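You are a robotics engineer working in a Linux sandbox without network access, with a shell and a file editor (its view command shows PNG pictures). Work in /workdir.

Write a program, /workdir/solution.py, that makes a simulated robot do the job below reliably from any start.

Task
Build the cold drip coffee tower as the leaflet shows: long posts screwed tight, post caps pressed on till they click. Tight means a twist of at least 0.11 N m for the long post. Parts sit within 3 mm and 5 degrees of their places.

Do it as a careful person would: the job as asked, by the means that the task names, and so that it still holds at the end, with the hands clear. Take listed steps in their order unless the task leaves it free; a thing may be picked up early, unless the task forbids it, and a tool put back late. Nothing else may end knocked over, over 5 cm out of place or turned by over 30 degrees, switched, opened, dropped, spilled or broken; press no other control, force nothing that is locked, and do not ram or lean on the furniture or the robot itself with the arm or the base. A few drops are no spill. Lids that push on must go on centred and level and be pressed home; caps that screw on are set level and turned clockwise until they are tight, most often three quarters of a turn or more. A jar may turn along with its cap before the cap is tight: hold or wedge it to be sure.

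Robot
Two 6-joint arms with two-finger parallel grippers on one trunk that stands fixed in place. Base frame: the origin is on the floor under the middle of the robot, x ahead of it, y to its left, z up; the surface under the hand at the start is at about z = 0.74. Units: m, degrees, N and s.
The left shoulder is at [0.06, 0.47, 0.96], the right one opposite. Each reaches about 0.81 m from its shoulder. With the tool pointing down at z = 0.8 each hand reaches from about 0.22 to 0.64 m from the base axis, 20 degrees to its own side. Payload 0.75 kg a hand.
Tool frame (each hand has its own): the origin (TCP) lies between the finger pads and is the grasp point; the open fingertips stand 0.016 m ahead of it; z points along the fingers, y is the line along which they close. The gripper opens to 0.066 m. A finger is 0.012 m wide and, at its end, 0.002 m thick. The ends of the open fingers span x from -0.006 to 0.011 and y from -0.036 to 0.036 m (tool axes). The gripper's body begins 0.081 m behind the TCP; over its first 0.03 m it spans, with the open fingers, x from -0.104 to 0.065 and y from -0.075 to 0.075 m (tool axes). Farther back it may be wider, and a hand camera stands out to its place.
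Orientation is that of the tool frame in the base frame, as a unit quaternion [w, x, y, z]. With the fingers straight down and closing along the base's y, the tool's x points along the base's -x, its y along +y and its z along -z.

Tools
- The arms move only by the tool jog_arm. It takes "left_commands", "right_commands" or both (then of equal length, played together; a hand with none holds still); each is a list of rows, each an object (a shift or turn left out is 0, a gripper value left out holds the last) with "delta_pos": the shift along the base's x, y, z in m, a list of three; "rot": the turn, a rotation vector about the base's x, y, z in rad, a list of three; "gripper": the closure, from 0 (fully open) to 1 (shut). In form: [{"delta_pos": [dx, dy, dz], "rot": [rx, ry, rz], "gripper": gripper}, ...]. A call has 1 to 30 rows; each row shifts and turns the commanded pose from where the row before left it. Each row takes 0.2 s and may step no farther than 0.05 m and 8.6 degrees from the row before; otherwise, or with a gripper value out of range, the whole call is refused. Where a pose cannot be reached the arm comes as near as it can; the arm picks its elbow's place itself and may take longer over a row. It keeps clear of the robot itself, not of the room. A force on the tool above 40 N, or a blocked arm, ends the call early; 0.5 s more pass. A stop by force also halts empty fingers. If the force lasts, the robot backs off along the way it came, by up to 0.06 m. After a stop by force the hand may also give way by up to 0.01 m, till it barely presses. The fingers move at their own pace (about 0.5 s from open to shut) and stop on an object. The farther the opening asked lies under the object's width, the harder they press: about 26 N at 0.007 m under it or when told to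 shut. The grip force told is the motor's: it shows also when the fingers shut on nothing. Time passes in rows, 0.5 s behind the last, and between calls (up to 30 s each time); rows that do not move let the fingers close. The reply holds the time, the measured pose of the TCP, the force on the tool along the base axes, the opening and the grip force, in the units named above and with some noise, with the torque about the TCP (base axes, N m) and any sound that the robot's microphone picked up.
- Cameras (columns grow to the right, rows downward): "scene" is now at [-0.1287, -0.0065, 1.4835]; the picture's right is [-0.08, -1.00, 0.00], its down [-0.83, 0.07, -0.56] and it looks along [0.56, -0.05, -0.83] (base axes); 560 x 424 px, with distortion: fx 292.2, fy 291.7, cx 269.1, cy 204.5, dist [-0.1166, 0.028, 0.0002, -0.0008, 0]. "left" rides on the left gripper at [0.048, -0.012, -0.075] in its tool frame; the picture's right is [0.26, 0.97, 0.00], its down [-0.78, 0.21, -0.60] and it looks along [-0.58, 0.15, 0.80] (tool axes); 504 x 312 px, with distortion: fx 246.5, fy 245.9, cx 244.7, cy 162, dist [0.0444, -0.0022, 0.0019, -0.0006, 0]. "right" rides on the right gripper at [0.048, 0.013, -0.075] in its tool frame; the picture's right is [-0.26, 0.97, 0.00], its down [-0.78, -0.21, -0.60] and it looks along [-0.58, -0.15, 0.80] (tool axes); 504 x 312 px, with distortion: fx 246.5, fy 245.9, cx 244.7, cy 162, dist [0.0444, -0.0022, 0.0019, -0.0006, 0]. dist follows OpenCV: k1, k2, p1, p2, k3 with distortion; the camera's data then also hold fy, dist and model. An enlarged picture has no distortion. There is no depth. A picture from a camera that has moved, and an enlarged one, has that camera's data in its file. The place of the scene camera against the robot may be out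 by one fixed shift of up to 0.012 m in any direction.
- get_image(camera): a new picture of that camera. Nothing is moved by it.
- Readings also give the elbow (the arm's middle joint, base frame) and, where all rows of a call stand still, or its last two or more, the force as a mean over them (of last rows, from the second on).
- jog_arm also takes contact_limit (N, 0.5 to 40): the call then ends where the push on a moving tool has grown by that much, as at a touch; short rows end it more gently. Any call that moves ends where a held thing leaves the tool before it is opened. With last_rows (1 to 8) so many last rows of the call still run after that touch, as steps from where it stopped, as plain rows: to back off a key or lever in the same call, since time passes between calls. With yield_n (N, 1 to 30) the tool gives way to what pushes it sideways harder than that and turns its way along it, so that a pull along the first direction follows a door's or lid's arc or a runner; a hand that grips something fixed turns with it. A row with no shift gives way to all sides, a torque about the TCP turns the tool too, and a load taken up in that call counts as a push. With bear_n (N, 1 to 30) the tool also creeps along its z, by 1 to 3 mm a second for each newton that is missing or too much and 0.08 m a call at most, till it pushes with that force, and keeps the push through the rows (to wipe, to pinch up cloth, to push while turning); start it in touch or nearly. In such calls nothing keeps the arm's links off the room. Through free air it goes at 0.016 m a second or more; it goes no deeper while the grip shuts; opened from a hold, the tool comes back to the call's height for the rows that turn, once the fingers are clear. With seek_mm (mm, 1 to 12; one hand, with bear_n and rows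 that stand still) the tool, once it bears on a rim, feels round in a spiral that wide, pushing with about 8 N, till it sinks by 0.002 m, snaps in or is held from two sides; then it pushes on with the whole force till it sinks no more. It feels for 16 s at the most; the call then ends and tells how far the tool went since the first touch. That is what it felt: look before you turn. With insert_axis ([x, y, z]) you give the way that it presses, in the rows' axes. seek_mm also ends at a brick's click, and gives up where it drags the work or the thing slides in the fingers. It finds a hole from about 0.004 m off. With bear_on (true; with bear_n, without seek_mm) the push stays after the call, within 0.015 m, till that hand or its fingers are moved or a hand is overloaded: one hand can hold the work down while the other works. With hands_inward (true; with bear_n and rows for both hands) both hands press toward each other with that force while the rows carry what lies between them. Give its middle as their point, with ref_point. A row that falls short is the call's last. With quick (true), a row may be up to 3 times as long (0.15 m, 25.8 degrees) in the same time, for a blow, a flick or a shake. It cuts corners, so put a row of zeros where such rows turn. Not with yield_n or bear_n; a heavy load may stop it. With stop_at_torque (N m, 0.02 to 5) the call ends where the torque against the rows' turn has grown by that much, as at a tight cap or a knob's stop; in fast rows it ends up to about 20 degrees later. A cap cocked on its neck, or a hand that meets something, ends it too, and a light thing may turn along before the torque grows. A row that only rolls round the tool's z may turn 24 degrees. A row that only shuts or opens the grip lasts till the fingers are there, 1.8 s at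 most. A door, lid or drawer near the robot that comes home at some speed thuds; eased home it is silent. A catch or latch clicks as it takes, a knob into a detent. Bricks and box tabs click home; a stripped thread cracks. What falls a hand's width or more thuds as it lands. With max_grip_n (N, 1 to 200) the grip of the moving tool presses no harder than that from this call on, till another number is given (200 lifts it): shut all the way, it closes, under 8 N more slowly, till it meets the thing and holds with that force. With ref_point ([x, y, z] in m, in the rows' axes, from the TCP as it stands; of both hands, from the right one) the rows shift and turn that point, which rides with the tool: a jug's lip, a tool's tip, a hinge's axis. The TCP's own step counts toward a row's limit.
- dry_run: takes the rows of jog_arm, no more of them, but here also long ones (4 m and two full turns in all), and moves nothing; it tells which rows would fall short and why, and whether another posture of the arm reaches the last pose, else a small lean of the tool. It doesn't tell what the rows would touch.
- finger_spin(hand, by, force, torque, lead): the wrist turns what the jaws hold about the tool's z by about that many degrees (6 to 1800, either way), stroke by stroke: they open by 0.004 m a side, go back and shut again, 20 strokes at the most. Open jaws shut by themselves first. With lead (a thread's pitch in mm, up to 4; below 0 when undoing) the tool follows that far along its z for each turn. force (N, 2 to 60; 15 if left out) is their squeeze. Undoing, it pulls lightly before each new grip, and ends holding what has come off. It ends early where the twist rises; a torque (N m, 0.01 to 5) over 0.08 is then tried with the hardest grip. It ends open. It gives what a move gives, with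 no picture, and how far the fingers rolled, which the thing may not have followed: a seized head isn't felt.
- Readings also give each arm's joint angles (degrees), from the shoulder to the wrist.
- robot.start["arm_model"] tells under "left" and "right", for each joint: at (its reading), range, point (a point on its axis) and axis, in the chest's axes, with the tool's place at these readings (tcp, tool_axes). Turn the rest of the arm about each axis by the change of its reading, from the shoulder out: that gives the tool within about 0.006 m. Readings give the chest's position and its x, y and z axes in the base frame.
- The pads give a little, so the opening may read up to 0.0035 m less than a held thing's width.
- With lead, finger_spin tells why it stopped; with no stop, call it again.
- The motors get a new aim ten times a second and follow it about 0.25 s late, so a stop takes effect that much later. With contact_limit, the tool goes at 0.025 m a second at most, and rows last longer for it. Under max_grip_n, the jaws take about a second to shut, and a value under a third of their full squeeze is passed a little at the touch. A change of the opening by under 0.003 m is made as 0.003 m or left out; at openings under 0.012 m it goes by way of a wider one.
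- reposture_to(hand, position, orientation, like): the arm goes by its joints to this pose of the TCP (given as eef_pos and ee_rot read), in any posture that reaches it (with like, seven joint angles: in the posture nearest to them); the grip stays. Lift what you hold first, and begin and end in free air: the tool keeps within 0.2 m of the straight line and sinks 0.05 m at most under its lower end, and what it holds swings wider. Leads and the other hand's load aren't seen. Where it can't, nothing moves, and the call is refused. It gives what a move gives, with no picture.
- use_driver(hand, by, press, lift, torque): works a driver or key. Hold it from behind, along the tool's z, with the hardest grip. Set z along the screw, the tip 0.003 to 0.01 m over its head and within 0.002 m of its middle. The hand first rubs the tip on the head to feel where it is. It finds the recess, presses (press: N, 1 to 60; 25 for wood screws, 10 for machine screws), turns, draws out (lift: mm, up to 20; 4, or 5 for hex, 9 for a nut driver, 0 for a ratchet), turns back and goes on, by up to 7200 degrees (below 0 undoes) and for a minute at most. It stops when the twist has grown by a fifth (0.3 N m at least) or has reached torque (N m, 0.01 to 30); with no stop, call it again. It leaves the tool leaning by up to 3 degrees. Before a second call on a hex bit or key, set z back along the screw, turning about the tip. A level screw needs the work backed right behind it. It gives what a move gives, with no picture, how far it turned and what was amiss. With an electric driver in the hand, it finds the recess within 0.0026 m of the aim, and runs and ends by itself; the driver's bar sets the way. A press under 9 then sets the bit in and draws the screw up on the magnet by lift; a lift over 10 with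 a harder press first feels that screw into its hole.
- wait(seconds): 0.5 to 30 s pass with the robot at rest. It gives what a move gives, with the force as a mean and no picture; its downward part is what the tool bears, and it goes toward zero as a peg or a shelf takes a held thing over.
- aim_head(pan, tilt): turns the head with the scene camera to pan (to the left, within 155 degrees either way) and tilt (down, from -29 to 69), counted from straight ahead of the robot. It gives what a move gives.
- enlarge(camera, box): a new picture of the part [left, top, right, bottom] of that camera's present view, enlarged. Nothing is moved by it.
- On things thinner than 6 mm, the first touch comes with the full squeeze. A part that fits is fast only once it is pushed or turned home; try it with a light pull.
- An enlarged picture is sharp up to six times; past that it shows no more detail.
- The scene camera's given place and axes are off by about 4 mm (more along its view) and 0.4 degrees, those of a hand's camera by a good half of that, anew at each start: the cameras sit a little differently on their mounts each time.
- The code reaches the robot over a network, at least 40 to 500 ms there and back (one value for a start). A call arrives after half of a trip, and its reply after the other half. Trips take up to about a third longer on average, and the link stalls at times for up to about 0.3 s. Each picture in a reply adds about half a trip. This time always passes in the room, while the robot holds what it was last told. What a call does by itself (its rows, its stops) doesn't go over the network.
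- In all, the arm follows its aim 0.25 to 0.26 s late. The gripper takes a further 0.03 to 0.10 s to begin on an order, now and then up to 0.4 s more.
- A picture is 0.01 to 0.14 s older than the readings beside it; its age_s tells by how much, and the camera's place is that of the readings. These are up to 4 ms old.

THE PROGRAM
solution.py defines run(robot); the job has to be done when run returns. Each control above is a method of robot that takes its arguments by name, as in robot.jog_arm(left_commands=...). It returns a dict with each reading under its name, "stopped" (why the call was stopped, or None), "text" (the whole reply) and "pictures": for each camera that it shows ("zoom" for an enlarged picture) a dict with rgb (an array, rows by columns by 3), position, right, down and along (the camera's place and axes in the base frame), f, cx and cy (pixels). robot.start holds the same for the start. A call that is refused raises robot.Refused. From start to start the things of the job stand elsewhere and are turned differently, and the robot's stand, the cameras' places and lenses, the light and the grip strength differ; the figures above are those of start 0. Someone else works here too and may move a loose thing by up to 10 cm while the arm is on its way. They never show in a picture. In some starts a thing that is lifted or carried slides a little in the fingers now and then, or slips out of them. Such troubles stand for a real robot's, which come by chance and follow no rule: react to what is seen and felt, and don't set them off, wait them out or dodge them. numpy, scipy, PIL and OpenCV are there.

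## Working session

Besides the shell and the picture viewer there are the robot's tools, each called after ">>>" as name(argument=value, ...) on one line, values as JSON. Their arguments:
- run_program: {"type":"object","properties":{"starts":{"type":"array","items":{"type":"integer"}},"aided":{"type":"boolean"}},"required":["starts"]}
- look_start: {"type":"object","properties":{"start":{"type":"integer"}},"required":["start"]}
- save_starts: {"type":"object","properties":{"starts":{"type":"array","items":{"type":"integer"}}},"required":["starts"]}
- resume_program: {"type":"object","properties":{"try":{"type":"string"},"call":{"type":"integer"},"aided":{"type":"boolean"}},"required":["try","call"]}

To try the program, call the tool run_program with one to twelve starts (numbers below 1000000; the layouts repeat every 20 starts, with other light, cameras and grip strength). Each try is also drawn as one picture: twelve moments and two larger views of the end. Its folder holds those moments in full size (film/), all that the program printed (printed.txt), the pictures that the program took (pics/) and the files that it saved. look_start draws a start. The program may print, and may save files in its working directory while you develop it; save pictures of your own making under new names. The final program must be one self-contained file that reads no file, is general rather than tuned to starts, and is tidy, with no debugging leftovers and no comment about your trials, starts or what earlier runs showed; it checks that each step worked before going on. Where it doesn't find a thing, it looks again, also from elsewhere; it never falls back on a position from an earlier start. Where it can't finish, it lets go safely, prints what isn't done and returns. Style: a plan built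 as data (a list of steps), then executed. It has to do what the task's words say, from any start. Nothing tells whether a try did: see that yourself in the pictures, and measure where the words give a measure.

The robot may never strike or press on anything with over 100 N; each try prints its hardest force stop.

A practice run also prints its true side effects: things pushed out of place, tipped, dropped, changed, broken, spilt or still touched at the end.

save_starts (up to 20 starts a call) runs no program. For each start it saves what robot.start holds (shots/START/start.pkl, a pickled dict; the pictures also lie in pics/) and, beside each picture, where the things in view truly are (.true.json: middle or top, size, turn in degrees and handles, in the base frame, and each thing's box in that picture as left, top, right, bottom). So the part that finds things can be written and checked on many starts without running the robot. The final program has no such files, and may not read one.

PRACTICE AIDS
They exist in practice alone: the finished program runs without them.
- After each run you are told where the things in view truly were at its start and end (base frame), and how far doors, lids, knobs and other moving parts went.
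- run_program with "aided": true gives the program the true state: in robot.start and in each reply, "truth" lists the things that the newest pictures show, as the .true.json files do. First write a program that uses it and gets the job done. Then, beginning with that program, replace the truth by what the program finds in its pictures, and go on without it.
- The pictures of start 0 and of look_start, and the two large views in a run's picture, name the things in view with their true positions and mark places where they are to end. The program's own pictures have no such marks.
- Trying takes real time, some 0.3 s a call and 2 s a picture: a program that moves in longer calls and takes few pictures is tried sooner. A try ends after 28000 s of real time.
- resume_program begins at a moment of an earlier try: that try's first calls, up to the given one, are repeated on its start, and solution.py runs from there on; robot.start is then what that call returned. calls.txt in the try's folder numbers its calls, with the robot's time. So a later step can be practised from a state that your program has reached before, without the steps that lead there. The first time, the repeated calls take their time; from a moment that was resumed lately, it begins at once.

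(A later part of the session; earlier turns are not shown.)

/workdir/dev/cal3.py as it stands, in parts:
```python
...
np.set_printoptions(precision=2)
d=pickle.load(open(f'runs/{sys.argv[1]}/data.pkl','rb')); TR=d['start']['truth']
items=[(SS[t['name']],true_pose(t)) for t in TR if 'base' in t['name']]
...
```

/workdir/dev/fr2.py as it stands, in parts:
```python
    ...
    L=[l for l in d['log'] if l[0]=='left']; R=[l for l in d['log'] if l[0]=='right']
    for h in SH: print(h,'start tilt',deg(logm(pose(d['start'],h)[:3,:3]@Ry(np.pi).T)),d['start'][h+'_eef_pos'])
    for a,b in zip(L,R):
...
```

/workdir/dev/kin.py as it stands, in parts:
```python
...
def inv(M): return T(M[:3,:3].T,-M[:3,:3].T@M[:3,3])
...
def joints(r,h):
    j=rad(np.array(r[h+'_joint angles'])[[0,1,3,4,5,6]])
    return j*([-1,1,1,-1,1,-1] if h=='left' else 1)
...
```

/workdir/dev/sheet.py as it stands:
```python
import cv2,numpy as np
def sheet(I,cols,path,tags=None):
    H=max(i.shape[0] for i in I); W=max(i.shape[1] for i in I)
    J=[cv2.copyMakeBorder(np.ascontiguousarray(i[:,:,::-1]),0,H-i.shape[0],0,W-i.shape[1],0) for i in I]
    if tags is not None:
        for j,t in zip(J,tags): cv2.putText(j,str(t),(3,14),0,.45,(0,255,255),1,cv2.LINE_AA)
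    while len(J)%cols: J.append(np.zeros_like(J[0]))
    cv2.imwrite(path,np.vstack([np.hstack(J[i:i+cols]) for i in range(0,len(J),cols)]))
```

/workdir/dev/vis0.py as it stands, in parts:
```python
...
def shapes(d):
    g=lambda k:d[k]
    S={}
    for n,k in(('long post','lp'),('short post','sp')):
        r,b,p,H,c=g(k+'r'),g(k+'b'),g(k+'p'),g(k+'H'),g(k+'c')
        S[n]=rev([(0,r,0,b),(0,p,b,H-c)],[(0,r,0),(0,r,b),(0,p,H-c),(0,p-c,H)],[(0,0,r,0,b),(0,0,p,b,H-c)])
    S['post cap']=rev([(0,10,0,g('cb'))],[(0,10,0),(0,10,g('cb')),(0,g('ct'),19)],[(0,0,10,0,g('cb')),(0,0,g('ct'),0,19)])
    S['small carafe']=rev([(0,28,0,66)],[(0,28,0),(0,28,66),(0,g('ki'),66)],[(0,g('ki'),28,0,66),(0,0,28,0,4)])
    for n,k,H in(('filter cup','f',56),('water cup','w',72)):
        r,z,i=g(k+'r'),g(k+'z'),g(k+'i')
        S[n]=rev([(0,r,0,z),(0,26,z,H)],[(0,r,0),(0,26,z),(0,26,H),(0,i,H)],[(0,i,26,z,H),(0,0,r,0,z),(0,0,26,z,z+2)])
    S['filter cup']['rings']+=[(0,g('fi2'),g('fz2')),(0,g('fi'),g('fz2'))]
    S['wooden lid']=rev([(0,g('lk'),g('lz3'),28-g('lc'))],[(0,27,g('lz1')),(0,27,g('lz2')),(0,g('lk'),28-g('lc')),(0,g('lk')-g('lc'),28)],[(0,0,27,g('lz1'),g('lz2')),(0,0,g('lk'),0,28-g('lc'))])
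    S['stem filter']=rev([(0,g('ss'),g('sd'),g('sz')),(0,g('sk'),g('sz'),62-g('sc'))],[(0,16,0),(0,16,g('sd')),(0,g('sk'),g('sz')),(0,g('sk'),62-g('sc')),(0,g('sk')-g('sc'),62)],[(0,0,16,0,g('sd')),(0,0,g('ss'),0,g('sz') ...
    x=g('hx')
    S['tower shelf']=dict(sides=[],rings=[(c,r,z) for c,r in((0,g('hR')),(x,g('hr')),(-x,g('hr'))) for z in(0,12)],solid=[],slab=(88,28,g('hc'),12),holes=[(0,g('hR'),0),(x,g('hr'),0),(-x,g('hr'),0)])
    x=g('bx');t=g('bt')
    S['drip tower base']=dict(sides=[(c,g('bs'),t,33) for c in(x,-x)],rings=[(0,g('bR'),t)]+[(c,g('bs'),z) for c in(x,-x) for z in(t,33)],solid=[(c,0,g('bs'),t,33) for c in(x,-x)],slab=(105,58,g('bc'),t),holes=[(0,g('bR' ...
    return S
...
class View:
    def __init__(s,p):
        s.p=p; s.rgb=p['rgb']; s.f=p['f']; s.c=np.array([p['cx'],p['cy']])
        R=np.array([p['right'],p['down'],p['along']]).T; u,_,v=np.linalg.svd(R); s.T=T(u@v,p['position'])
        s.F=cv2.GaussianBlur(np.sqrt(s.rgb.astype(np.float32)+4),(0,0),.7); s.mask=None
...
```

View /workdir/pics/a.png

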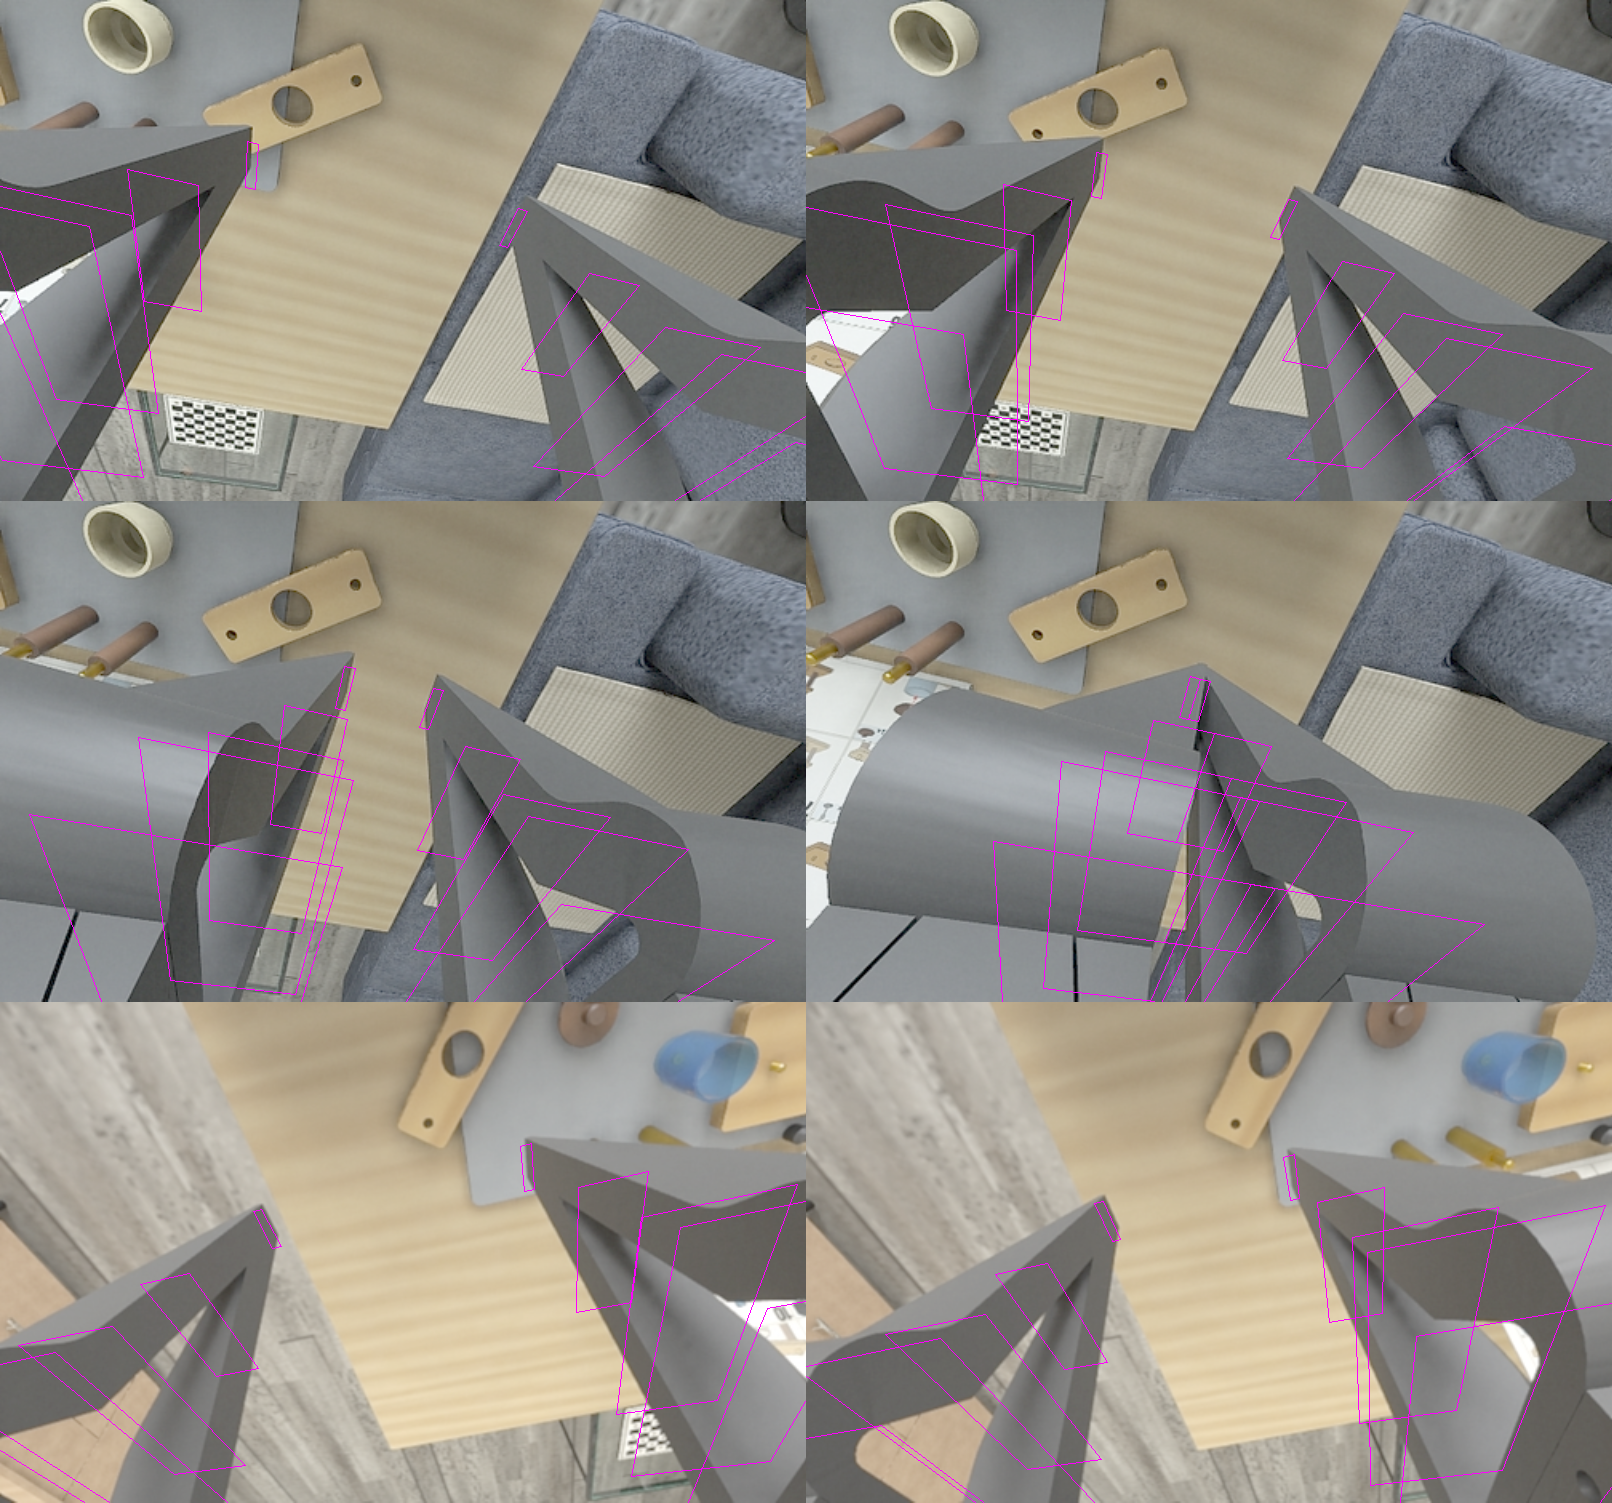

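```bash
mkdir -p /workdir/src; cd /workdir/src; cat > a_geometry.py <<'E'
"""Builds the cold drip coffee tower.

The job is the list PLAN near the end of this file. Parts are found by fitting their outlines to camera
pictures. Every fit goes into one Kalman filter, which learns the errors of the arms and cameras along with
the places of the parts. Lengths are in metres and angles in radians; twists are (turn, shift).
"""
from dataclasses import dataclass, field

import cv2
import numpy as np

MM = 1e-3
DEG = np.pi / 180
SIDES = ("left", "right")
UP = np.array([0.0, 0.0, 1.0])
TABLE_TOP = 0.740
MAT_TOP = 0.748


class Setback(Exception):
    """Something did not go as intended; the step may be tried again."""


# ---------------------------------------------------------------- rigid geometry

def norm(v):
    return np.linalg.norm(v, axis=-1)


def pose(place=(0, 0, 0), turn=(0, 0, 0)):
    """The 4 x 4 pose with this position and rotation vector."""
    m = np.eye(4)
    m[:3, :3] = cv2.Rodrigues(np.array(turn, float))[0]
    m[:3, 3] = place
    return m


def about(axis, angle):
    """A turn about the x (0), y (1) or z (2) axis."""
    m = np.eye(4)
    i, j = (axis + 1) % 3, (axis + 2) % 3
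    m[i, i] = m[j, j] = np.cos(angle)
    m[j, i] = np.sin(angle)
    m[i, j] = -m[j, i]
    return m


def inverse(m):
    out = np.eye(4)
    out[:3, :3] = m[:3, :3].T
    out[:3, 3] = -m[:3, :3].T @ m[:3, 3]
    return out


def apply(m, points):
    return points @ m[:3, :3].T + m[:3, 3]


def shifted(m, shift):
    out = m.copy()
    out[..., :3, 3] += shift
    return out


def rotation_vector(r):
    axis = np.array([r[2, 1] - r[1, 2], r[0, 2] - r[2, 0], r[1, 0] - r[0, 1]]) / 2
    sine, cosine = norm(axis), (np.trace(r[:3, :3]) - 1) / 2
    if sine < 1e-6:
        return axis if cosine > 0 else cv2.Rodrigues(r[:3, :3].copy())[0].ravel()
    return axis / sine * np.arctan2(sine, cosine)


def from_twist(twist):
    return pose(twist[3:], twist[:3])


def to_twist(m):
    return np.r_[rotation_vector(m), m[:3, 3]]


def adjoint(m):
    """Carries twists from the frame m into the frame in which m is given."""
    r, (x, y, z) = m[:3, :3], m[:3, 3]
    out = np.zeros((6, 6))
    out[:3, :3] = out[3:, 3:] = r
    out[3:, :3] = np.array([[0, -z, y], [z, 0, -x], [-y, x, 0]]) @ r
    return out


def between(a, b, share):
    turn = rotation_vector(b[:3, :3] @ a[:3, :3].T)
    out = pose(turn=turn * share) @ a
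    out[:3, 3] = a[:3, 3] + share * (b[:3, 3] - a[:3, 3])
    return out


def tilt(m):
    return np.arccos(np.clip(m[2, 2], -1, 1))


def spread(turn, shift):
    """The covariance of a twist from its deviations in degrees and millimetres."""
    return np.diag(np.r_[np.broadcast_to(turn, 3) * DEG, np.broadcast_to(shift, 3) * MM] ** 2)


# ---------------------------------------------------------------- the arms

SHOULDER = {"left": np.array([0.06, 0.47, 0.96]), "right": np.array([0.06, -0.47, 0.96])}
UPPER_ARM, FOREARM, HAND = np.hypot(0.3, 0.05955), 0.3, 0.1997
ELBOW_OFFSET = np.arctan2(0.05955, 0.3)
JOINT_LOW = np.array([-120, -80, 20, -120, 12, -170]) * DEG
JOINT_HIGH = np.array([120, 66, 160, 120, 122, 170]) * DEG
STIFFNESS = np.array([43.0, 265.0, 227.0, 10.4, 37.0, 10.4])
FULL_OPENING = 0.066


def forward(side, q):
    """The tool's pose, and the twist that each joint gives it (base frame, one column a joint)."""
    waist = about(2, q[0])
    elbow = SHOULDER[side] + (waist @ about(1, q[1] + ELBOW_OFFSET))[:3, 2] * UPPER_ARM
    forearm = waist @ about(1, q[1] + q[2])
    wrist = elbow + forearm[:3, 2] * FOREARM
    rolled = forearm @ about(2, q[3])
    tool = rolled @ about(1, q[4]) @ about(2, q[5])
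    tool[:3, 3] = wrist + tool[:3, 2] * HAND
    axes = np.array([UP, waist[:3, 1], waist[:3, 1], forearm[:3, 2], rolled[:3, 1], tool[:3, 2]])
    pivots = np.array([SHOULDER[side], SHOULDER[side], elbow, wrist, wrist, wrist])
    return tool, np.vstack([axes.T, np.cross(pivots, axes).T])


def joints_for(side, tools):
    """Joint angles for one tool pose or a stack of them. Out of reach, the elbow comes out straight."""
    r = tools[..., :3, :3]
    d = tools[..., :3, 3] - r[..., 2] * HAND - SHOULDER[side]
    bend = np.arccos(np.clip((norm(d) ** 2 - UPPER_ARM ** 2 - FOREARM ** 2) / (2 * UPPER_ARM * FOREARM), -1, 1))
    waist = np.arctan2(d[..., 1], d[..., 0])
    lift = (np.arctan2(norm(d[..., :2]), d[..., 2])
            - np.arctan2(FOREARM * np.sin(bend), UPPER_ARM + FOREARM * np.cos(bend)))
    cw, sw, cf, sf = np.cos(waist), np.sin(waist), np.cos(lift + bend), np.sin(lift + bend)
    forearm = np.stack([np.stack([cw * cf, sw * cf, -sf], -1), np.stack([-sw, cw, 0 * cw], -1),
                        np.stack([cw * sf, sw * sf, cf], -1)], -2)
    w = forearm @ r
    return np.stack([waist, lift - ELBOW_OFFSET, bend + ELBOW_OFFSET, np.arctan2(w[..., 1, 2], w[..., 0, 2]),
                     np.arccos(np.clip(w[..., 2, 2], -1, 1)), np.arctan2(w[..., 2, 1], -w[..., 2, 0])], -1)


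def within_limits(q):
    return np.all((q >= JOINT_LOW) & (q <= JOINT_HIGH), axis=-1)


def tool_at(place, heading=0.0, lean=0.0):
    """The tool pointing down and leaned so that its fingers point along the heading."""
    return pose(place) @ about(2, heading) @ about(1, np.pi - lean)


def block(levels):
    """The corners of a solid given by its sections (z, x from, x to, y from, y to), in millimetres."""
    return np.array([[[x0, y0, z], [x1, y0, z], [x1, y1, z], [x0, y1, z]] for z, x0, x1, y0, y1 in levels]) * MM


def finger_blocks(gap):
    half = gap / 2 / MM
    tip = [(16, -6, 6, 0, 3), (-42, -18, 19, 1, 23)]
    root = [(-40, -22, 22, 1, 26), (-81, -24, 24, 0, 28)]
    return [block([(z, x0, x1, s * (half + y0), s * (half + y1)) for z, x0, x1, y0, y1 in levels])
            for s in (1, -1) for levels in (tip, root)]


BODY_BLOCKS = [block(levels) for levels in (
    [(-78, -26, 26, -75, 75), (-120, -26, 26, -75, 75)],
    [(-70, 34, 65, -26, 26), (-105, 34, 65, -26, 26)],
    [(-88, -106, -50, -26, 26), (-150, -106, -25, -26, 26)],
    [(-120, -30, 30, -32, 32), (-225, -30, 30, -32, 32)])]


def links(side, q):
    """Shoulder, elbow and wrist."""
    tool = forward(side, q)[0]
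    elbow = SHOULDER[side] + (about(2, q[0]) @ about(1, q[1] + ELBOW_OFFSET))[:3, 2] * UPPER_ARM
    return np.array([SHOULDER[side], elbow, tool[:3, 3] - tool[:3, 2] * HAND])

E
cat > b_parts.py <<'E'

# ---------------------------------------------------------------- the parts

@dataclass
class Shape:
    """A kind of part, in millimetres, with its origin in the middle of its foot and z up.

    rings are circular edges (x, radius, z), walls are cylinders that show a silhouette (x, radius, z from,
    z to), tubes are the solid matter (x, inner radius, outer radius, z from, z to), a slab is a board (half
    length, half width, corner radius, thickness) and holes are cut into it (x, radius, z from).
    grip is (height, width) of where the fingers take it.
    """
    height: float
    rings: list = field(default_factory=list)
    walls: list = field(default_factory=list)
    tubes: list = field(default_factory=list)
    slab: tuple = None
    holes: list = field(default_factory=list)
    grip: tuple = None

    def __post_init__(self):
        self.radius = MM * (np.hypot(*self.slab[:2]) if self.slab else max(tube[2] for tube in self.tubes))
        self.middle = UP * self.height * MM / 2
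        self.size = np.hypot(self.radius, self.middle[2])
        points, tangents = [], []
        for x, r, z in self.rings:
            count = 48 if r > 12 else 24 if r > 5.9 else 12
            a = (np.arange(count) + 0.5) * 2 * np.pi / count
            points.append(np.c_[x + r * np.cos(a), r * np.sin(a), 0 * a + z])
            tangents.append(np.c_[-np.sin(a), np.cos(a), 0 * a])
        if self.slab:
            length, width, corner, thickness = self.slab
            along, across, a = np.linspace(0.03, 1, 16), np.linspace(0.07, 1, 7), np.array([0.4, 0.785, 1.17])
            quarter = np.r_[np.c_[along * (length - corner - 3), 0 * along + width, 0 * along + 1, 0 * along],
                            np.c_[0 * across + length, across * (width - corner - 3), 0 * across, 0 * across + 1],
                            np.c_[length - corner * (1 - np.cos(a)), width - corner * (1 - np.sin(a)),
                                  -np.sin(a), np.cos(a)]]
            rim = np.vstack([quarter * [sx, sy, sx, sy] for sx in (1, -1) for sy in (1, -1)])
            for z in (0, thickness):
                points.append(np.c_[rim[:, :2], np.full(len(rim), z)])
                tangents.append(np.c_[rim[:, 2:], np.zeros(len(rim))])
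        self.edge_points, self.edge_tangents = np.vstack(points) * MM, np.vstack(tangents)

    def outline(self, eye):
        """Points on the edges and on the silhouettes seen from the eye, with their tangents."""
        points, tangents = [self.edge_points], [self.edge_tangents]
        for x, r, z0, z1 in self.walls:
            towards = eye[:2] / MM - [x, 0]
            heights = z0 + (z1 - z0) * (np.arange(10) + 0.5) / 10
            for sign in (1, -1):
                a = np.arctan2(towards[1], towards[0]) + sign * np.arccos(min(r / (norm(towards) + 1e-9), 1))
                points.append(np.c_[np.full(10, x + r * np.cos(a)), np.full(10, r * np.sin(a)), heights] * MM)
                tangents.append(np.tile(UP, (10, 1)))
        return np.vstack(points), np.vstack(tangents)

    def hides(self, points, eye, grown=-0.25):
        """Which points this shape, grown by so many millimetres, hides from the eye."""
        p = points / MM
        d = eye / MM - p
        rise = np.where(abs(d[:, 2]) < 1e-6, 1e-6, d[:, 2])

        def stretch(z0, z1):
            a, b = (z0 - grown - p[:, 2]) / rise, (z1 + grown - p[:, 2]) / rise
            return np.maximum(np.minimum(a, b), 0), np.minimum(np.maximum(a, b), 1)

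        def off_axis(x, t):
            return np.hypot(p[:, 0] + t * d[:, 0] - x, p[:, 1] + t * d[:, 1])

        hidden = np.zeros(len(p), bool)
        for x, inner, outer, z0, z1 in self.tubes:
            t0, t1 = stretch(z0, z1)
            nearest = -((p[:, 0] - x) * d[:, 0] + p[:, 1] * d[:, 1]) / (d[:, 0] ** 2 + d[:, 1] ** 2 + 1e-9)
            hidden |= ((t1 > t0) & (off_axis(x, np.minimum(np.maximum(nearest, t0), t1)) < outer + grown)
                       & (np.maximum(off_axis(x, t0), off_axis(x, t1)) > inner - grown))
        if self.slab:
            length, width, corner, thickness = self.slab
            t0, t1 = stretch(0, thickness)
            s = p + (t0 + (t1 - t0) * np.linspace(0, 1, 7)[:, None])[..., None] * d
            inside = norm(np.maximum(abs(s[..., :2]) - [length - corner, width - corner], 0)) < corner + grown
            for x, r, z in self.holes:
                inside &= (np.hypot(s[..., 0] - x, s[..., 1]) > r - grown) | (s[..., 2] < z)
            hidden |= inside.any(axis=0) & (t1 > t0)
        return hidden

    def distance(self, points):
        """How far the points lie outside the shape, its hollows counted as full."""
        p = points / MM
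        gaps = [np.stack([np.hypot(p[..., 0] - x, p[..., 1]) - outer, abs(p[..., 2] - (z0 + z1) / 2) - (z1 - z0) / 2], -1)
                for x, _, outer, z0, z1 in self.tubes]
        if self.slab:
            length, width, _, thickness = self.slab
            gaps.append(abs(p - [0, 0, thickness / 2]) - [length, width, thickness / 2])
        return MM * np.min([norm(np.maximum(g, 0)) + np.minimum(g.max(axis=-1), 0) for g in gaps], axis=0)

    def skin(self):
        """Points spread over the outside."""
        if self.slab:
            return self.edge_points[::2]
        a = np.arange(12) * np.pi / 6
        return MM * np.vstack([np.c_[x + r * np.cos(a), r * np.sin(a), 0 * a + z] for x, _, r, z0, z1 in self.tubes
                               for z in np.linspace(z0, z1, 2 + int((z1 - z0) / 15))])


def post(shoulder, height, grip):
    return Shape(height, rings=[(0, 10, 0), (0, 10, shoulder), (0, 5, height - 1.5), (0, 3.5, height)],
                 walls=[(0, 10, 0, shoulder), (0, 5, shoulder, height - 1.5)],
                 tubes=[(0, 0, 10, 0, shoulder), (0, 0, 5, shoulder, height - 1.5)], grip=(grip, 20))


def cup(height, inner_rings):
    return Shape(height, rings=[(0, 19.75, 0), (0, 26, 20), (0, 26, height), (0, 23, height)] + inner_rings,
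                 walls=[(0, 19.75, 0, 20), (0, 26, 20, height)],
                 tubes=[(0, 23, 26, 20, height), (0, 0, 19.75, 0, 20), (0, 0, 26, 20, 22)], grip=(height - 14, 52))


POST_X = 70
SHAPES = {
    "mat": Shape(8, slab=(370, 138, 15, 8)),
    "leaflet": Shape(3, slab=(210, 140, 1, 3)),
    "base": Shape(34, rings=[(0, 29, 20)] + [(x, 4, z) for x in (POST_X, -POST_X) for z in (20, 33)],
                  walls=[(x, 4, 20, 33) for x in (POST_X, -POST_X)],
                  tubes=[(x, 0, 4, 20, 34) for x in (POST_X, -POST_X)], slab=(105, 58, 6, 20), holes=[(0, 29, 15)]),
    "long post": post(90, 117, 60),
    "short post": post(70, 92, 48),
    "carafe": Shape(66, rings=[(0, 28, 0), (0, 28, 66), (0, 25, 66)], walls=[(0, 28, 0, 66)],
                    tubes=[(0, 25, 28, 0, 66), (0, 0, 28, 0, 4)], grip=(52, 56)),
    "shelf": Shape(12, rings=[(x, r, z) for x, r in ((0, 20.75), (POST_X, 5.5), (-POST_X, 5.5)) for z in (0, 12)],
                   slab=(88, 28, 6, 12), holes=[(0, 20.75, -9), (POST_X, 5.5, -9), (-POST_X, 5.5, -9)], grip=(14, 56)),
    "filter cup": cup(56, [(0, 17, 23)]),
    "water cup": cup(72, []),
    "stem filter": Shape(62, rings=[(0, 16, 0), (0, 16, 4), (0, 7, 46), (0, 7, 61), (0, 6, 62)],
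                         walls=[(0, 3, 4, 46), (0, 7, 46, 61)],
                         tubes=[(0, 0, 16, 0, 4), (0, 0, 3, 0, 46), (0, 0, 7, 46, 61)], grip=(58, 14)),
    "cap": Shape(19, rings=[(0, 10, 0), (0, 10, 15), (0, 6, 19)], walls=[(0, 10, 0, 15)],
                 tubes=[(0, 0, 10, 0, 15), (0, 0, 6, 0, 19)], grip=(15, 20)),
    "lid": Shape(28, rings=[(0, 27, 9), (0, 27, 10.5), (0, 8.7, 26.5), (0, 7.2, 28)], walls=[(0, 8.7, 14, 26.5)],
                 tubes=[(0, 0, 27, 9, 10.5), (0, 0, 22, 0, 9), (0, 0, 8.7, 0, 26.5)], grip=(28, 17.4)),
}


@dataclass(eq=False)
class Part:
    """A thing in the room. Its pose is kept relative to what carries it: a part, a hand or (None) the room."""
    kind: str
    local: np.ndarray
    carrier: object
    slot: slice
    fitted: bool = False

    @property
    def shape(self):
        return SHAPES[self.kind]

E
cat > c_world.py <<'E'

# ---------------------------------------------------------------- what is known of the robot and the parts

JOINT_ERROR = np.r_[1.0, 1.0, 1.0, 2.5, 2.5, 2.5, 1.5, 1.5, 3.0, 3.0] * DEG
JOINT_DRIFT = np.r_[0.03, 0.03, 0.04, 0.08, 0.08, 0.08, 0, 0, 0, 0] * DEG
FREE = 1e3


class World:
    """A Kalman filter over the errors of the arms and cameras and the poses of all parts.

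    Each arm has an offset for every joint and a sag under gravity for four of them. Poses come with their
    slope: the twist, in the base frame, that each entry of the state gives them.
    """

    def __init__(self):
        self.state, self.cov = np.zeros(0), np.zeros((0, 0))
        self.parts = []
        self.arm_error = {side: self.extend(np.diag(JOINT_ERROR ** 2)) for side in SIDES}
        self.camera_error = {side: self.extend(spread(0.3, 2)) for side in SIDES}
        self.camera_error["scene"] = self.extend(spread(0.5, 9))
        self.shake = self.extend(spread(0, 0))
        self.table = Part("table", np.eye(4), None, self.extend(spread((0.1, 0.1, 0), (0, 0, 1.5))))
        self.reading, self.joints, self.gap = {}, {}, {}

    def extend(self, cov):
        slot = slice(len(self.state), len(self.state) + len(cov))
        self.state = np.pad(self.state, (0, len(cov)))
        self.cov = np.pad(self.cov, (0, len(cov)))
        self.cov[slot, slot] = cov
        return slot

    def renew(self, slot, cov):
        self.state[slot] = self.cov[slot] = self.cov[:, slot] = 0
        self.cov[slot, slot] = cov

    def add(self, kind, where, cov):
        part = Part(kind, where, self.table, self.extend(cov))
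        self.parts.append(part)
        return part

    def restart(self, part, where, cov):
        """Forgets what was known of the part and puts it on the table anew."""
        part.local, part.carrier = where, self.table
        self.renew(part.slot, cov)

    def loosen(self, part, cov):
        self.cov[part.slot, part.slot] += cov

    def note_arm(self, side, reading, joints, gap):
        if side in self.joints:
            slot = self.arm_error[side]
            self.cov[slot, slot] += np.diag(JOINT_DRIFT ** 2) * min(norm(joints - self.joints[side]) / (30 * DEG), 2)
        self.reading[side], self.joints[side], self.gap[side] = reading, joints, gap

    def correction(self, side, q):
        """What turns the read pose of a hand into its true pose at these joint angles, and its slope."""
        tool, twists = forward(side, q)
        weight_at = tool[:3, 3] - 0.11 * tool[:3, 2]
        levers = twists[5] + twists[0] * weight_at[1] - twists[1] * weight_at[0]
        terms = np.c_[np.eye(6), np.diag(levers)[:, 1:5]]
        slot = self.arm_error[side]
        true_tool, twists = forward(side, q + terms @ self.state[slot])
        slope = np.zeros((6, len(self.state)))
        slope[:, slot] = twists @ terms
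        return true_tool @ inverse(tool), slope

    def reading_for(self, side, tool):
        """What the arm reads when its tool truly has this pose."""
        reading = tool
        for _ in range(4):
            reading = inverse(self.correction(side, joints_for(side, reading))[0]) @ tool
        return reading

    def frame(self, thing):
        """The pose and slope of a part, a hand or (None) the room."""
        if thing is None:
            return np.eye(4), np.zeros((6, len(self.state)))
        if thing in SIDES:
            fix, slope = self.correction(thing, self.joints[thing])
            return fix @ self.reading[thing], slope
        outer, slope = self.frame(thing.carrier)
        where = outer @ thing.local
        slope[:, thing.slot] += adjoint(where)
        return where, slope

    def where(self, thing):
        return self.frame(thing)[0]

    def camera(self, picture):
        """The pose and slope of the camera that took the picture."""
        fix, slope = self.frame(None)
        if picture.camera in SIDES:
            fix, slope = self.correction(picture.camera, self.joints[picture.camera])
        where = fix @ picture.given
        for slot in (self.camera_error[picture.camera], self.shake):
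            where = where @ from_twist(self.state[slot])
            slope[:, slot] += adjoint(where)
        return where, slope

    def relative(self, part, frame):
        """The part's pose in another frame, and its slope as a twist in the part's own frame."""
        where, slope = self.frame(part)
        return inverse(frame[0]) @ where, adjoint(inverse(where)) @ (slope - frame[1])

    def learn(self, slope, information, pull, noise=0):
        """Takes in a measurement of slope @ state, given by its information matrix and vector."""
        cross = self.cov @ slope.T
        gain = cross @ np.linalg.inv(np.eye(len(slope)) + information @ (slope @ cross + noise))
        self.state += gain @ pull
        self.cov -= gain @ information @ cross.T
        self.cov = (self.cov + self.cov.T) / 2
        for part in self.parts + [self.table]:
            part.local = part.local @ from_twist(self.state[part.slot])
            self.state[part.slot] = 0

    def tie(self, part, thing, wanted, cov):
        """Takes in that the part lies at the wanted pose in the thing's frame."""
        now, slope = self.relative(part, self.frame(thing))
        information = np.linalg.inv(cov)
        self.learn(slope, information, information @ to_twist(inverse(now) @ wanted))

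    def hand_over(self, part, carrier):
        """From now on the part moves with this carrier."""
        local, slope = self.relative(part, self.frame(carrier))
        change = np.eye(len(self.state))
        change[part.slot] = slope
        self.cov = change @ self.cov @ change.T
        part.local, part.carrier = local, carrier

    def held_by(self, side):
        return next((part for part in self.parts if part.carrier == side), None)

    def of_kind(self, kind):
        return [part for part in self.parts if part.kind == kind]

E
cat > d_vision.py <<'E'

# ---------------------------------------------------------------- fitting outlines to pictures

PICTURE_SIZE = {"scene": (560, 424), "left": (504, 312), "right": (504, 312)}
DIRECTIONS = 8


def camera_pose(data):
    u, _, v = np.linalg.svd(np.array([data["right"], data["down"], data["along"]]).T)
    m = pose(data["position"])
    m[:3, :3] = u @ v
    return m


class Picture:
    """A picture without distortion. covered marks where the robot itself is in the way."""

    def __init__(self, camera, rgb, given, focal, centre):
        self.camera, self.rgb, self.given, self.focal, self.centre = camera, rgb, given, focal, np.array(centre)
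        self.smooth = cv2.GaussianBlur(rgb.astype(np.float32), (0, 0), 0.7)
        self.covered = np.zeros(rgb.shape[:2], np.uint8)
        self.edge_maps = {}

    def pixels(self, points):
        return self.focal * points[..., :2] / np.maximum(points[..., 2:], 5 * MM) + self.centre

    def cover(self, points, margin):
        """Marks the hull of these points (camera frame), widened by a margin in metres."""
        if points[:, 2].max() > 5 * MM:
            widths = self.focal * margin / np.maximum(points[:, 2], 20 * MM)
            a = np.arange(8) * np.pi / 4
            corners = self.pixels(points)[:, None] + widths[:, None, None] * np.c_[np.cos(a), np.sin(a)]
            hull = cv2.convexHull(np.clip(corners.reshape(-1, 2), -3e4, 3e4).astype(np.int32))
            cv2.fillConvexPoly(self.covered, hull, 1)

    def shows(self, pixels):
        height, width = self.covered.shape
        x, y = np.clip(pixels, 0, [width - 1, height - 1]).astype(int).T
        return (x > 2) & (x < width - 3) & (y > 2) & (y < height - 3) & (self.covered[y, x] == 0)

    def sample(self, pixels):
        return cv2.remap(self.smooth, pixels.astype(np.float32), None, cv2.INTER_LINEAR,
                         borderMode=cv2.BORDER_REPLICATE)

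    def edges_near(self, pixels, normals, reach):
        """For each pixel, the offset along its normal to the likeliest edge, and that edge's clearness (0 to 1)."""
        step = max(0.5, reach / 12)
        offsets = np.arange(-reach - 2 * step, reach + 2.01 * step, step)
        line = pixels[:, None] + offsets[:, None] * normals[:, None]
        tangents = (normals @ [[0, 1], [-1, 0]])[:, None]
        profile = sum(self.sample(line + k * tangents) for k in (-2.4, -1.2, 0, 1.2, 2.4)) / 5
        level = np.sqrt(profile.mean(axis=(1, 2)) + 15)[:, None]
        slope = norm(profile[:, 2:] - profile[:, :-2]) / level / max(2 * step, 1) ** 0.5
        before, here, after, offsets = slope[:, :-2], slope[:, 1:-1], slope[:, 2:], offsets[2:-2]
        merit = np.where((here >= after) & (here > before),
                         np.minimum(here, 1.2) * np.exp(-0.5 * (offsets / (0.6 * reach)) ** 2), 0)
        best = np.arange(len(pixels)), merit.argmax(axis=1)
        a, b, c = before[best], here[best], after[best]
        found = offsets[best[1]] + step / 2 * np.clip((a - c) / np.minimum(a - 2 * b + c, -1e-6), -1, 1)
        return found, np.where(merit[best] > 0, np.clip((b - 0.12) / 0.35, 0, 1), 0)

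    def edge_map(self, shrink):
        """For each direction, how much more of an edge there is at each place of the shrunk picture than around it."""
        if shrink not in self.edge_maps:
            small = cv2.GaussianBlur(self.smooth, (0, 0), 0.4 * shrink)[::shrink, ::shrink]
            level = np.sqrt(cv2.blur(small.mean(axis=2), (7, 7)) + 15)
            gx, gy = cv2.Sobel(small, -1, 1, 0) / 8, cv2.Sobel(small, -1, 0, 1) / 8
            xx, xy, yy = (gx * gx).sum(axis=2), (gx * gy).sum(axis=2), (gy * gy).sum(axis=2)
            maps = []
            for a in np.arange(DIRECTIONS) * np.pi / DIRECTIONS:
                square = np.maximum(xx * np.cos(a) ** 2 + xy * np.sin(2 * a) + yy * np.sin(a) ** 2, 0)
                strength = np.minimum(np.sqrt(square) / level, 0.7) * (square / (xx + yy + 1e-3)) ** 2
                strength = strength.astype(np.float32) * (self.covered[::shrink, ::shrink] == 0)
                maps.append(cv2.GaussianBlur(strength, (0, 0), 1.0) - 0.7 * cv2.GaussianBlur(strength, (0, 0), 4))
            self.edge_maps[shrink] = np.array(maps)
        return self.edge_maps[shrink]

    def match_shifts(self, pixels, normals, reach, shrink):
        """How well the outline matches for every shift of up to reach pixels of the shrunk picture."""
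        maps = self.edge_map(shrink)
        score = np.zeros((2 * reach + 1, 2 * reach + 1), np.float32)
        directions = np.round(np.arctan2(normals[:, 1], normals[:, 0]) / np.pi * DIRECTIONS).astype(int) % DIRECTIONS
        for (x, y), k in zip(np.round(pixels / shrink).astype(int) - reach, directions):
            patch = maps[k, max(y, 0):max(y + len(score), 0), max(x, 0):max(x + len(score), 0)]
            score[max(-y, 0):max(-y, 0) + patch.shape[0], max(-x, 0):max(-x, 0) + patch.shape[1]] += patch
        return score / len(pixels)


@dataclass
class Fit:
    """A shape's pose in a camera's frame. support is the share of its visible outline that lies on edges."""
    where: np.ndarray
    information: np.ndarray
    pull: np.ndarray
    support: float
    count: int
    surprise: float


def visible_outline(picture, shape, where, blockers=()):
    """The outline's pixels and normals, and how a twist of the shape moves each pixel along its normal."""
    eye = inverse(where)[:3, 3]
    points, tangents = shape.outline(eye)
    seen = apply(where, points)
    keep = (seen[:, 2] > 15 * MM) & picture.shows(picture.pixels(seen)) & ~shape.hides(points, eye)
    for other, into_other in blockers:
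        keep &= ~other.hides(apply(into_other, seen), into_other[:3, 3], grown=1.0)
    points, seen = points[keep], seen[keep]
    pixels = picture.pixels(seen)
    along = picture.pixels(seen + 1e-4 * tangents[keep] @ where[:3, :3].T) - pixels
    normals = along @ [[0, 1], [-1, 0]] / (norm(along)[:, None] + 1e-12)
    push = np.c_[normals, -(normals * seen[:, :2]).sum(axis=1) / seen[:, 2]] * picture.focal / seen[:, 2:]
    push = push @ where[:3, :3]
    return pixels, normals, np.c_[np.cross(points, push), push]


def fit_outline(picture, shape, expected, cov, blockers=()):
    """Fits the shape near its expected pose, which is as unsure as cov says. None if too little of it shows."""
    prior = np.linalg.inv(cov)
    pixels, normals, slope = visible_outline(picture, shape, expected, blockers)
    if len(pixels) < 14:
        return None
    per_mm = np.median(norm(slope[:, 3:])) * MM
    tolerance = np.hypot(0.9, 0.25 * per_mm)
    doubt = np.sqrt(np.percentile(((slope @ cov) * slope).sum(axis=1), 80))
    twist = np.zeros(6)
    reach = float(np.clip(2.5 * doubt, 2 * tolerance, 12))
    if doubt > 2.5:
        shrink = int(np.clip(doubt / 7, 1, 4))
        span = int(min(3.5 * doubt / shrink + 2, 45))
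        score = picture.match_shifts(pixels, normals, span, shrink)
        shifts = (np.indices(score.shape)[::-1].reshape(2, -1).T - span) * shrink
        shift = shifts[np.argmax(score.ravel() * np.exp(-0.04 * (norm(shifts) / doubt) ** 2))]
        twist = np.linalg.solve(prior + slope.T @ slope / len(slope), slope.T @ (normals @ shift) / len(slope))
        reach = float(np.clip(0.8 * doubt, 4, 12))
    for _ in range(9):
        pixels, normals, slope = visible_outline(picture, shape, expected @ from_twist(twist), blockers)
        if len(pixels) < 14:
            return None
        offsets, clear = picture.edges_near(pixels, normals, reach)
        weights = clear / (1 + (offsets / (0.3 * reach)) ** 2) / (0.45 * tolerance) ** 2 * min(1, 50 / len(pixels))
        information = slope.T @ (slope * weights[:, None])
        pull = information @ twist + slope.T @ (weights * offsets)
        change = np.linalg.solve(prior + information, pull) - twist
        twist = twist + change
        if reach <= 2 * tolerance and abs(slope @ change).max() < 0.15 * tolerance:
            break
        reach = max(0.7 * reach, 2 * tolerance)
    support = np.mean(np.minimum(2 * clear, 1) * (abs(offsets - slope @ change) < tolerance))
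    return Fit(expected @ from_twist(twist), information, pull, support, len(pixels), np.sqrt(twist @ prior @ twist))


def fit_noise(shape, where):
    """The error that a fit keeps however many edge points it has; it is largest along the line of sight."""
    sight = inverse(where)[:3, 3] - shape.middle
    noise = spread(np.degrees(0.15 * MM / shape.size), 0.08)
    noise[3:, 3:] += np.outer(sight, sight) * (0.12 * MM / shape.size) ** 2
    to_foot = adjoint(pose(shape.middle))
    return to_foot @ noise @ to_foot.T


def cover_robot(world, picture):
    into_camera = inverse(world.camera(picture)[0])
    for side in SIDES:
        hand = into_camera @ world.where(side)
        own = side == picture.camera
        for solid in finger_blocks(world.gap[side]) + ([] if own else BODY_BLOCKS):
            picture.cover(apply(hand, solid.reshape(-1, 3)), 2 * MM if own else 4 * MM)
        if not own:
            chain = apply(into_camera, links(side, world.joints[side]))
            picture.cover(chain[:2], 0.06)
            picture.cover(chain[1:], 0.05)


def blockers_of(world, part, camera):
    """The other things that may stand between the camera and the part."""
    into_camera = inverse(camera)
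    own = apply(into_camera @ world.where(part), part.shape.middle)
    found = []
    for other in world.parts:
        where = into_camera @ world.where(other)
        middle = apply(where, other.shape.middle)
        nearest = own * np.clip(middle @ own / (own @ own), 0, 1)
        if other is not part and other.kind != "mat" and norm(middle - nearest) < part.shape.size + other.shape.size:
            found.append((other.shape, inverse(where)))
    return found


def observe(world, picture, parts):
    """Learns from each of the parts whose outline fits the picture well. Gives {part: whether it fitted}
    for those that should show."""
    world.renew(world.shake, spread(0.04, 0.1))
    cover_robot(world, picture)
    verdicts = {}
    for part in parts:
        camera = world.camera(picture)
        expected, slope = world.relative(part, camera)
        middle = apply(expected, part.shape.middle)
        off_centre = norm(picture.pixels(middle) - np.array(picture.covered.shape[::-1]) / 2)
        if middle[2] < 0 or off_centre > 360 + picture.focal * part.shape.size / max(middle[2], 0.02):
            continue
        noise = fit_noise(part.shape, expected)
        fit = fit_outline(picture, part.shape, expected, slope @ world.cov @ slope.T + noise,
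                          blockers_of(world, part, camera[0]))
        if fit is None:
            continue
        verdicts[part] = fit.support > 0.5 + 3 / fit.count and fit.surprise < 5.5
        trace("fit", picture, part, fit, verdicts[part])
        if verdicts[part]:
            world.learn(slope, fit.information, fit.pull, noise)
    return verdicts

E
cat > /workdir/dev/replay0.py <<'E'
import sys,pickle,time; sys.path.insert(0,'dev')
from sheet import sheet
for f in 'a_geometry b_parts c_world d_vision'.split(): exec(open(f'src/{f}.py').read())
from scipy.spatial.transform import Rotation as Ro
np.set_printoptions(precision=2,suppress=True,linewidth=200)
KIND={'drip tower base':'base','small carafe':'carafe','tower shelf':'shelf','wooden lid':'lid','post cap':'cap','grey drying mat':'mat','coffee tower leaflet':'leaflet'}
def rpose(r,h):
    w,x,y,z=r[h+'_ee_rot']; m=pose(r[h+'_eef_pos']); m[:3,:3]=Ro.from_quat([x,y,z,w]).as_matrix(); return m
def rj(r,h): return np.radians(np.array(r[h+'_joint angles'])[[0,1,3,4,5,6]])*([-1,1,1,-1,1,-1] if h=='left' else 1)
L=[]
def trace(_,pic,part,fit,ok): L.append((part,fit,ok))
def draw(pic,L):
    im=pic.rgb.copy(); im[pic.covered>0]//=2
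    for part,fit,ok in L:
        for x,y in visible_outline(pic,part.shape,fit.where)[0]: cv2.circle(im,(int(x*16),int(y*16)),12,(0,255,0) if ok else (255,0,0),-1,cv2.LINE_AA,4)
    return im
d=pickle.load(open(f'runs/{sys.argv[1]}/data.pkl','rb'))
w=World(); TP={}
rng=np.random.default_rng(0)
for t in d['start']['truth']:
    k=KIND.get(t['name'],t['name'])
    if k in('mat','leaflet'): continue
    m=pose(np.array(t['centre'])-[0,0,t['size'][2]/2],[0,0,t['yaw']*DEG])
    if k!='shelf': m[2,3]=MAT_TOP
    p=w.add(k,shifted(m,np.r_[rng.normal(0,2*MM,2),0]),spread((5,5,3),(4,4,4)) if k=='shelf' else spread((.1,.1,3),(4,4,.2))); TP[p]=m
w.parts.sort(key=lambda p:-p.shape.size)
I=[]
for i,p in enumerate(d['pics']):
    for h in SIDES: w.note_arm(h,rpose(p['r'],h),rj(p['r'],h),p['r'][h+'_finger_gap'])
    pic=Picture(p['cam'],p['rgb'],camera_pose(p),p['f'],(p['cx'],p['cy'])); L.clear(); t=time.time()
    observe(w,pic,w.parts)
    print(i,p['cam'],int(p['f']),'%.2fs'%(time.time()-t),' '.join('%s%s:%.2f/%d/%.1f'%('' if ok else '!',a.kind[:7],f.support,f.count,f.surprise) for a,f,ok in L)); I.append(draw(pic,L))
for h in SIDES: print(h,w.state[w.arm_error[h]]/DEG,np.sqrt(np.diag(w.cov))[w.arm_error[h]]/DEG,'\n  cam',w.state[w.camera_error[h]]/np.repeat([DEG,MM],3),np.sqrt(np.diag(w.cov))[w.camera_error[h]]/np.repeat([DEG,MM],3))
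print('scene',w.state[w.camera_error['scene']]/np.repeat([DEG,MM],3))
for p in w.parts: print(p.kind,(w.where(p)-TP[p])[:3,3]/MM,tilt(w.where(p))/DEG)
sheet([I[int(k)] for k in sys.argv[2:]],3,'pics/a.png')
E
cd /workdir; python3 dev/replay0.py 005_start0 0 1 2 14 32 33 38 40 44
```

```text
0 scene 1737 0.15s base:0.91/260/2.2 water c:0.96/25/0.4 cap:0.93/79/1.9
1 scene 1707 0.10s base:1.00/22/0.6 carafe:0.93/141/3.6 filter :0.87/136/1.4 stem fi:0.86/170/3.9 cap:0.96/82/0.9
2 scene 1719 0.09s base:0.90/98/1.1 short p:0.95/80/0.8 short p:0.91/97/0.9 water c:0.91/163/1.2 lid:1.00/21/1.0
3 scene 1644 0.08s shelf:1.00/236/1.5 filter :0.87/123/0.7 stem fi:0.82/91/1.6
4 scene 1707 0.10s base:0.93/42/0.7 shelf:1.00/15/0.3 short p:0.94/80/0.8 short p:0.92/97/0.7 water c:0.93/163/1.1
5 scene 1684 0.07s shelf:1.00/224/0.7 lid:0.77/144/0.6
6 scene 1701 0.09s shelf:1.00/165/0.5 long po:1.00/27/0.9 long po:1.00/26/0.9 carafe:0.91/125/1.5 filter :0.91/181/0.9 stem fi:0.86/97/1.9 cap:0.89/32/0.9
7 scene 1663 0.02s shelf:1.00/83/0.7 carafe:0.92/96/1.5 filter :1.00/49/2.2 stem fi:0.86/170/2.9
8 scene 1728 0.03s base:0.95/121/0.9 short p:0.93/80/1.0 short p:0.93/97/0.7 water c:0.91/163/0.8 lid:0.75/144/0.5 cap:0.96/24/1.8
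9 scene 1714 0.02s shelf:0.99/161/0.4 short p:1.00/16/0.6 water c:0.92/163/0.9 lid:0.77/144/0.7
10 scene 1707 0.03s base:0.95/75/0.7 shelf:1.00/52/0.6 long po:0.92/98/0.7 long po:0.95/98/1.1 filter :0.89/133/0.8
11 scene 1728 0.02s base:0.85/219/2.3 water c:0.97/38/0.6 cap:0.94/80/1.2
12 scene 1696 0.02s base:0.95/20/0.7 shelf:1.00/121/0.5 long po:0.93/98/0.8 long po:0.96/98/0.7 filter :0.86/137/0.3
13 scene 1721 0.02s base:0.98/50/1.2 carafe:0.92/141/1.8 filter :0.89/86/1.1 cap:0.98/82/0.7
14 left 250 0.05s base:0.79/19/0.6 shelf:0.85/239/2.0 !long po:0.40/53/1.4 !long po:0.36/23/2.0 filter :0.62/151/0.4
15 left 743 0.01s shelf:0.97/98/2.5
16 left 250 0.02s base:0.84/19/0.4 shelf:0.82/233/1.2 !long po:0.54/52/1.9 !long po:0.50/22/1.7 filter :0.58/159/0.2
17 left 250 0.03s base:0.84/19/0.3 shelf:0.86/242/1.1 long po:0.56/54/2.7 !long po:0.56/36/1.8 filter :0.59/160/0.4
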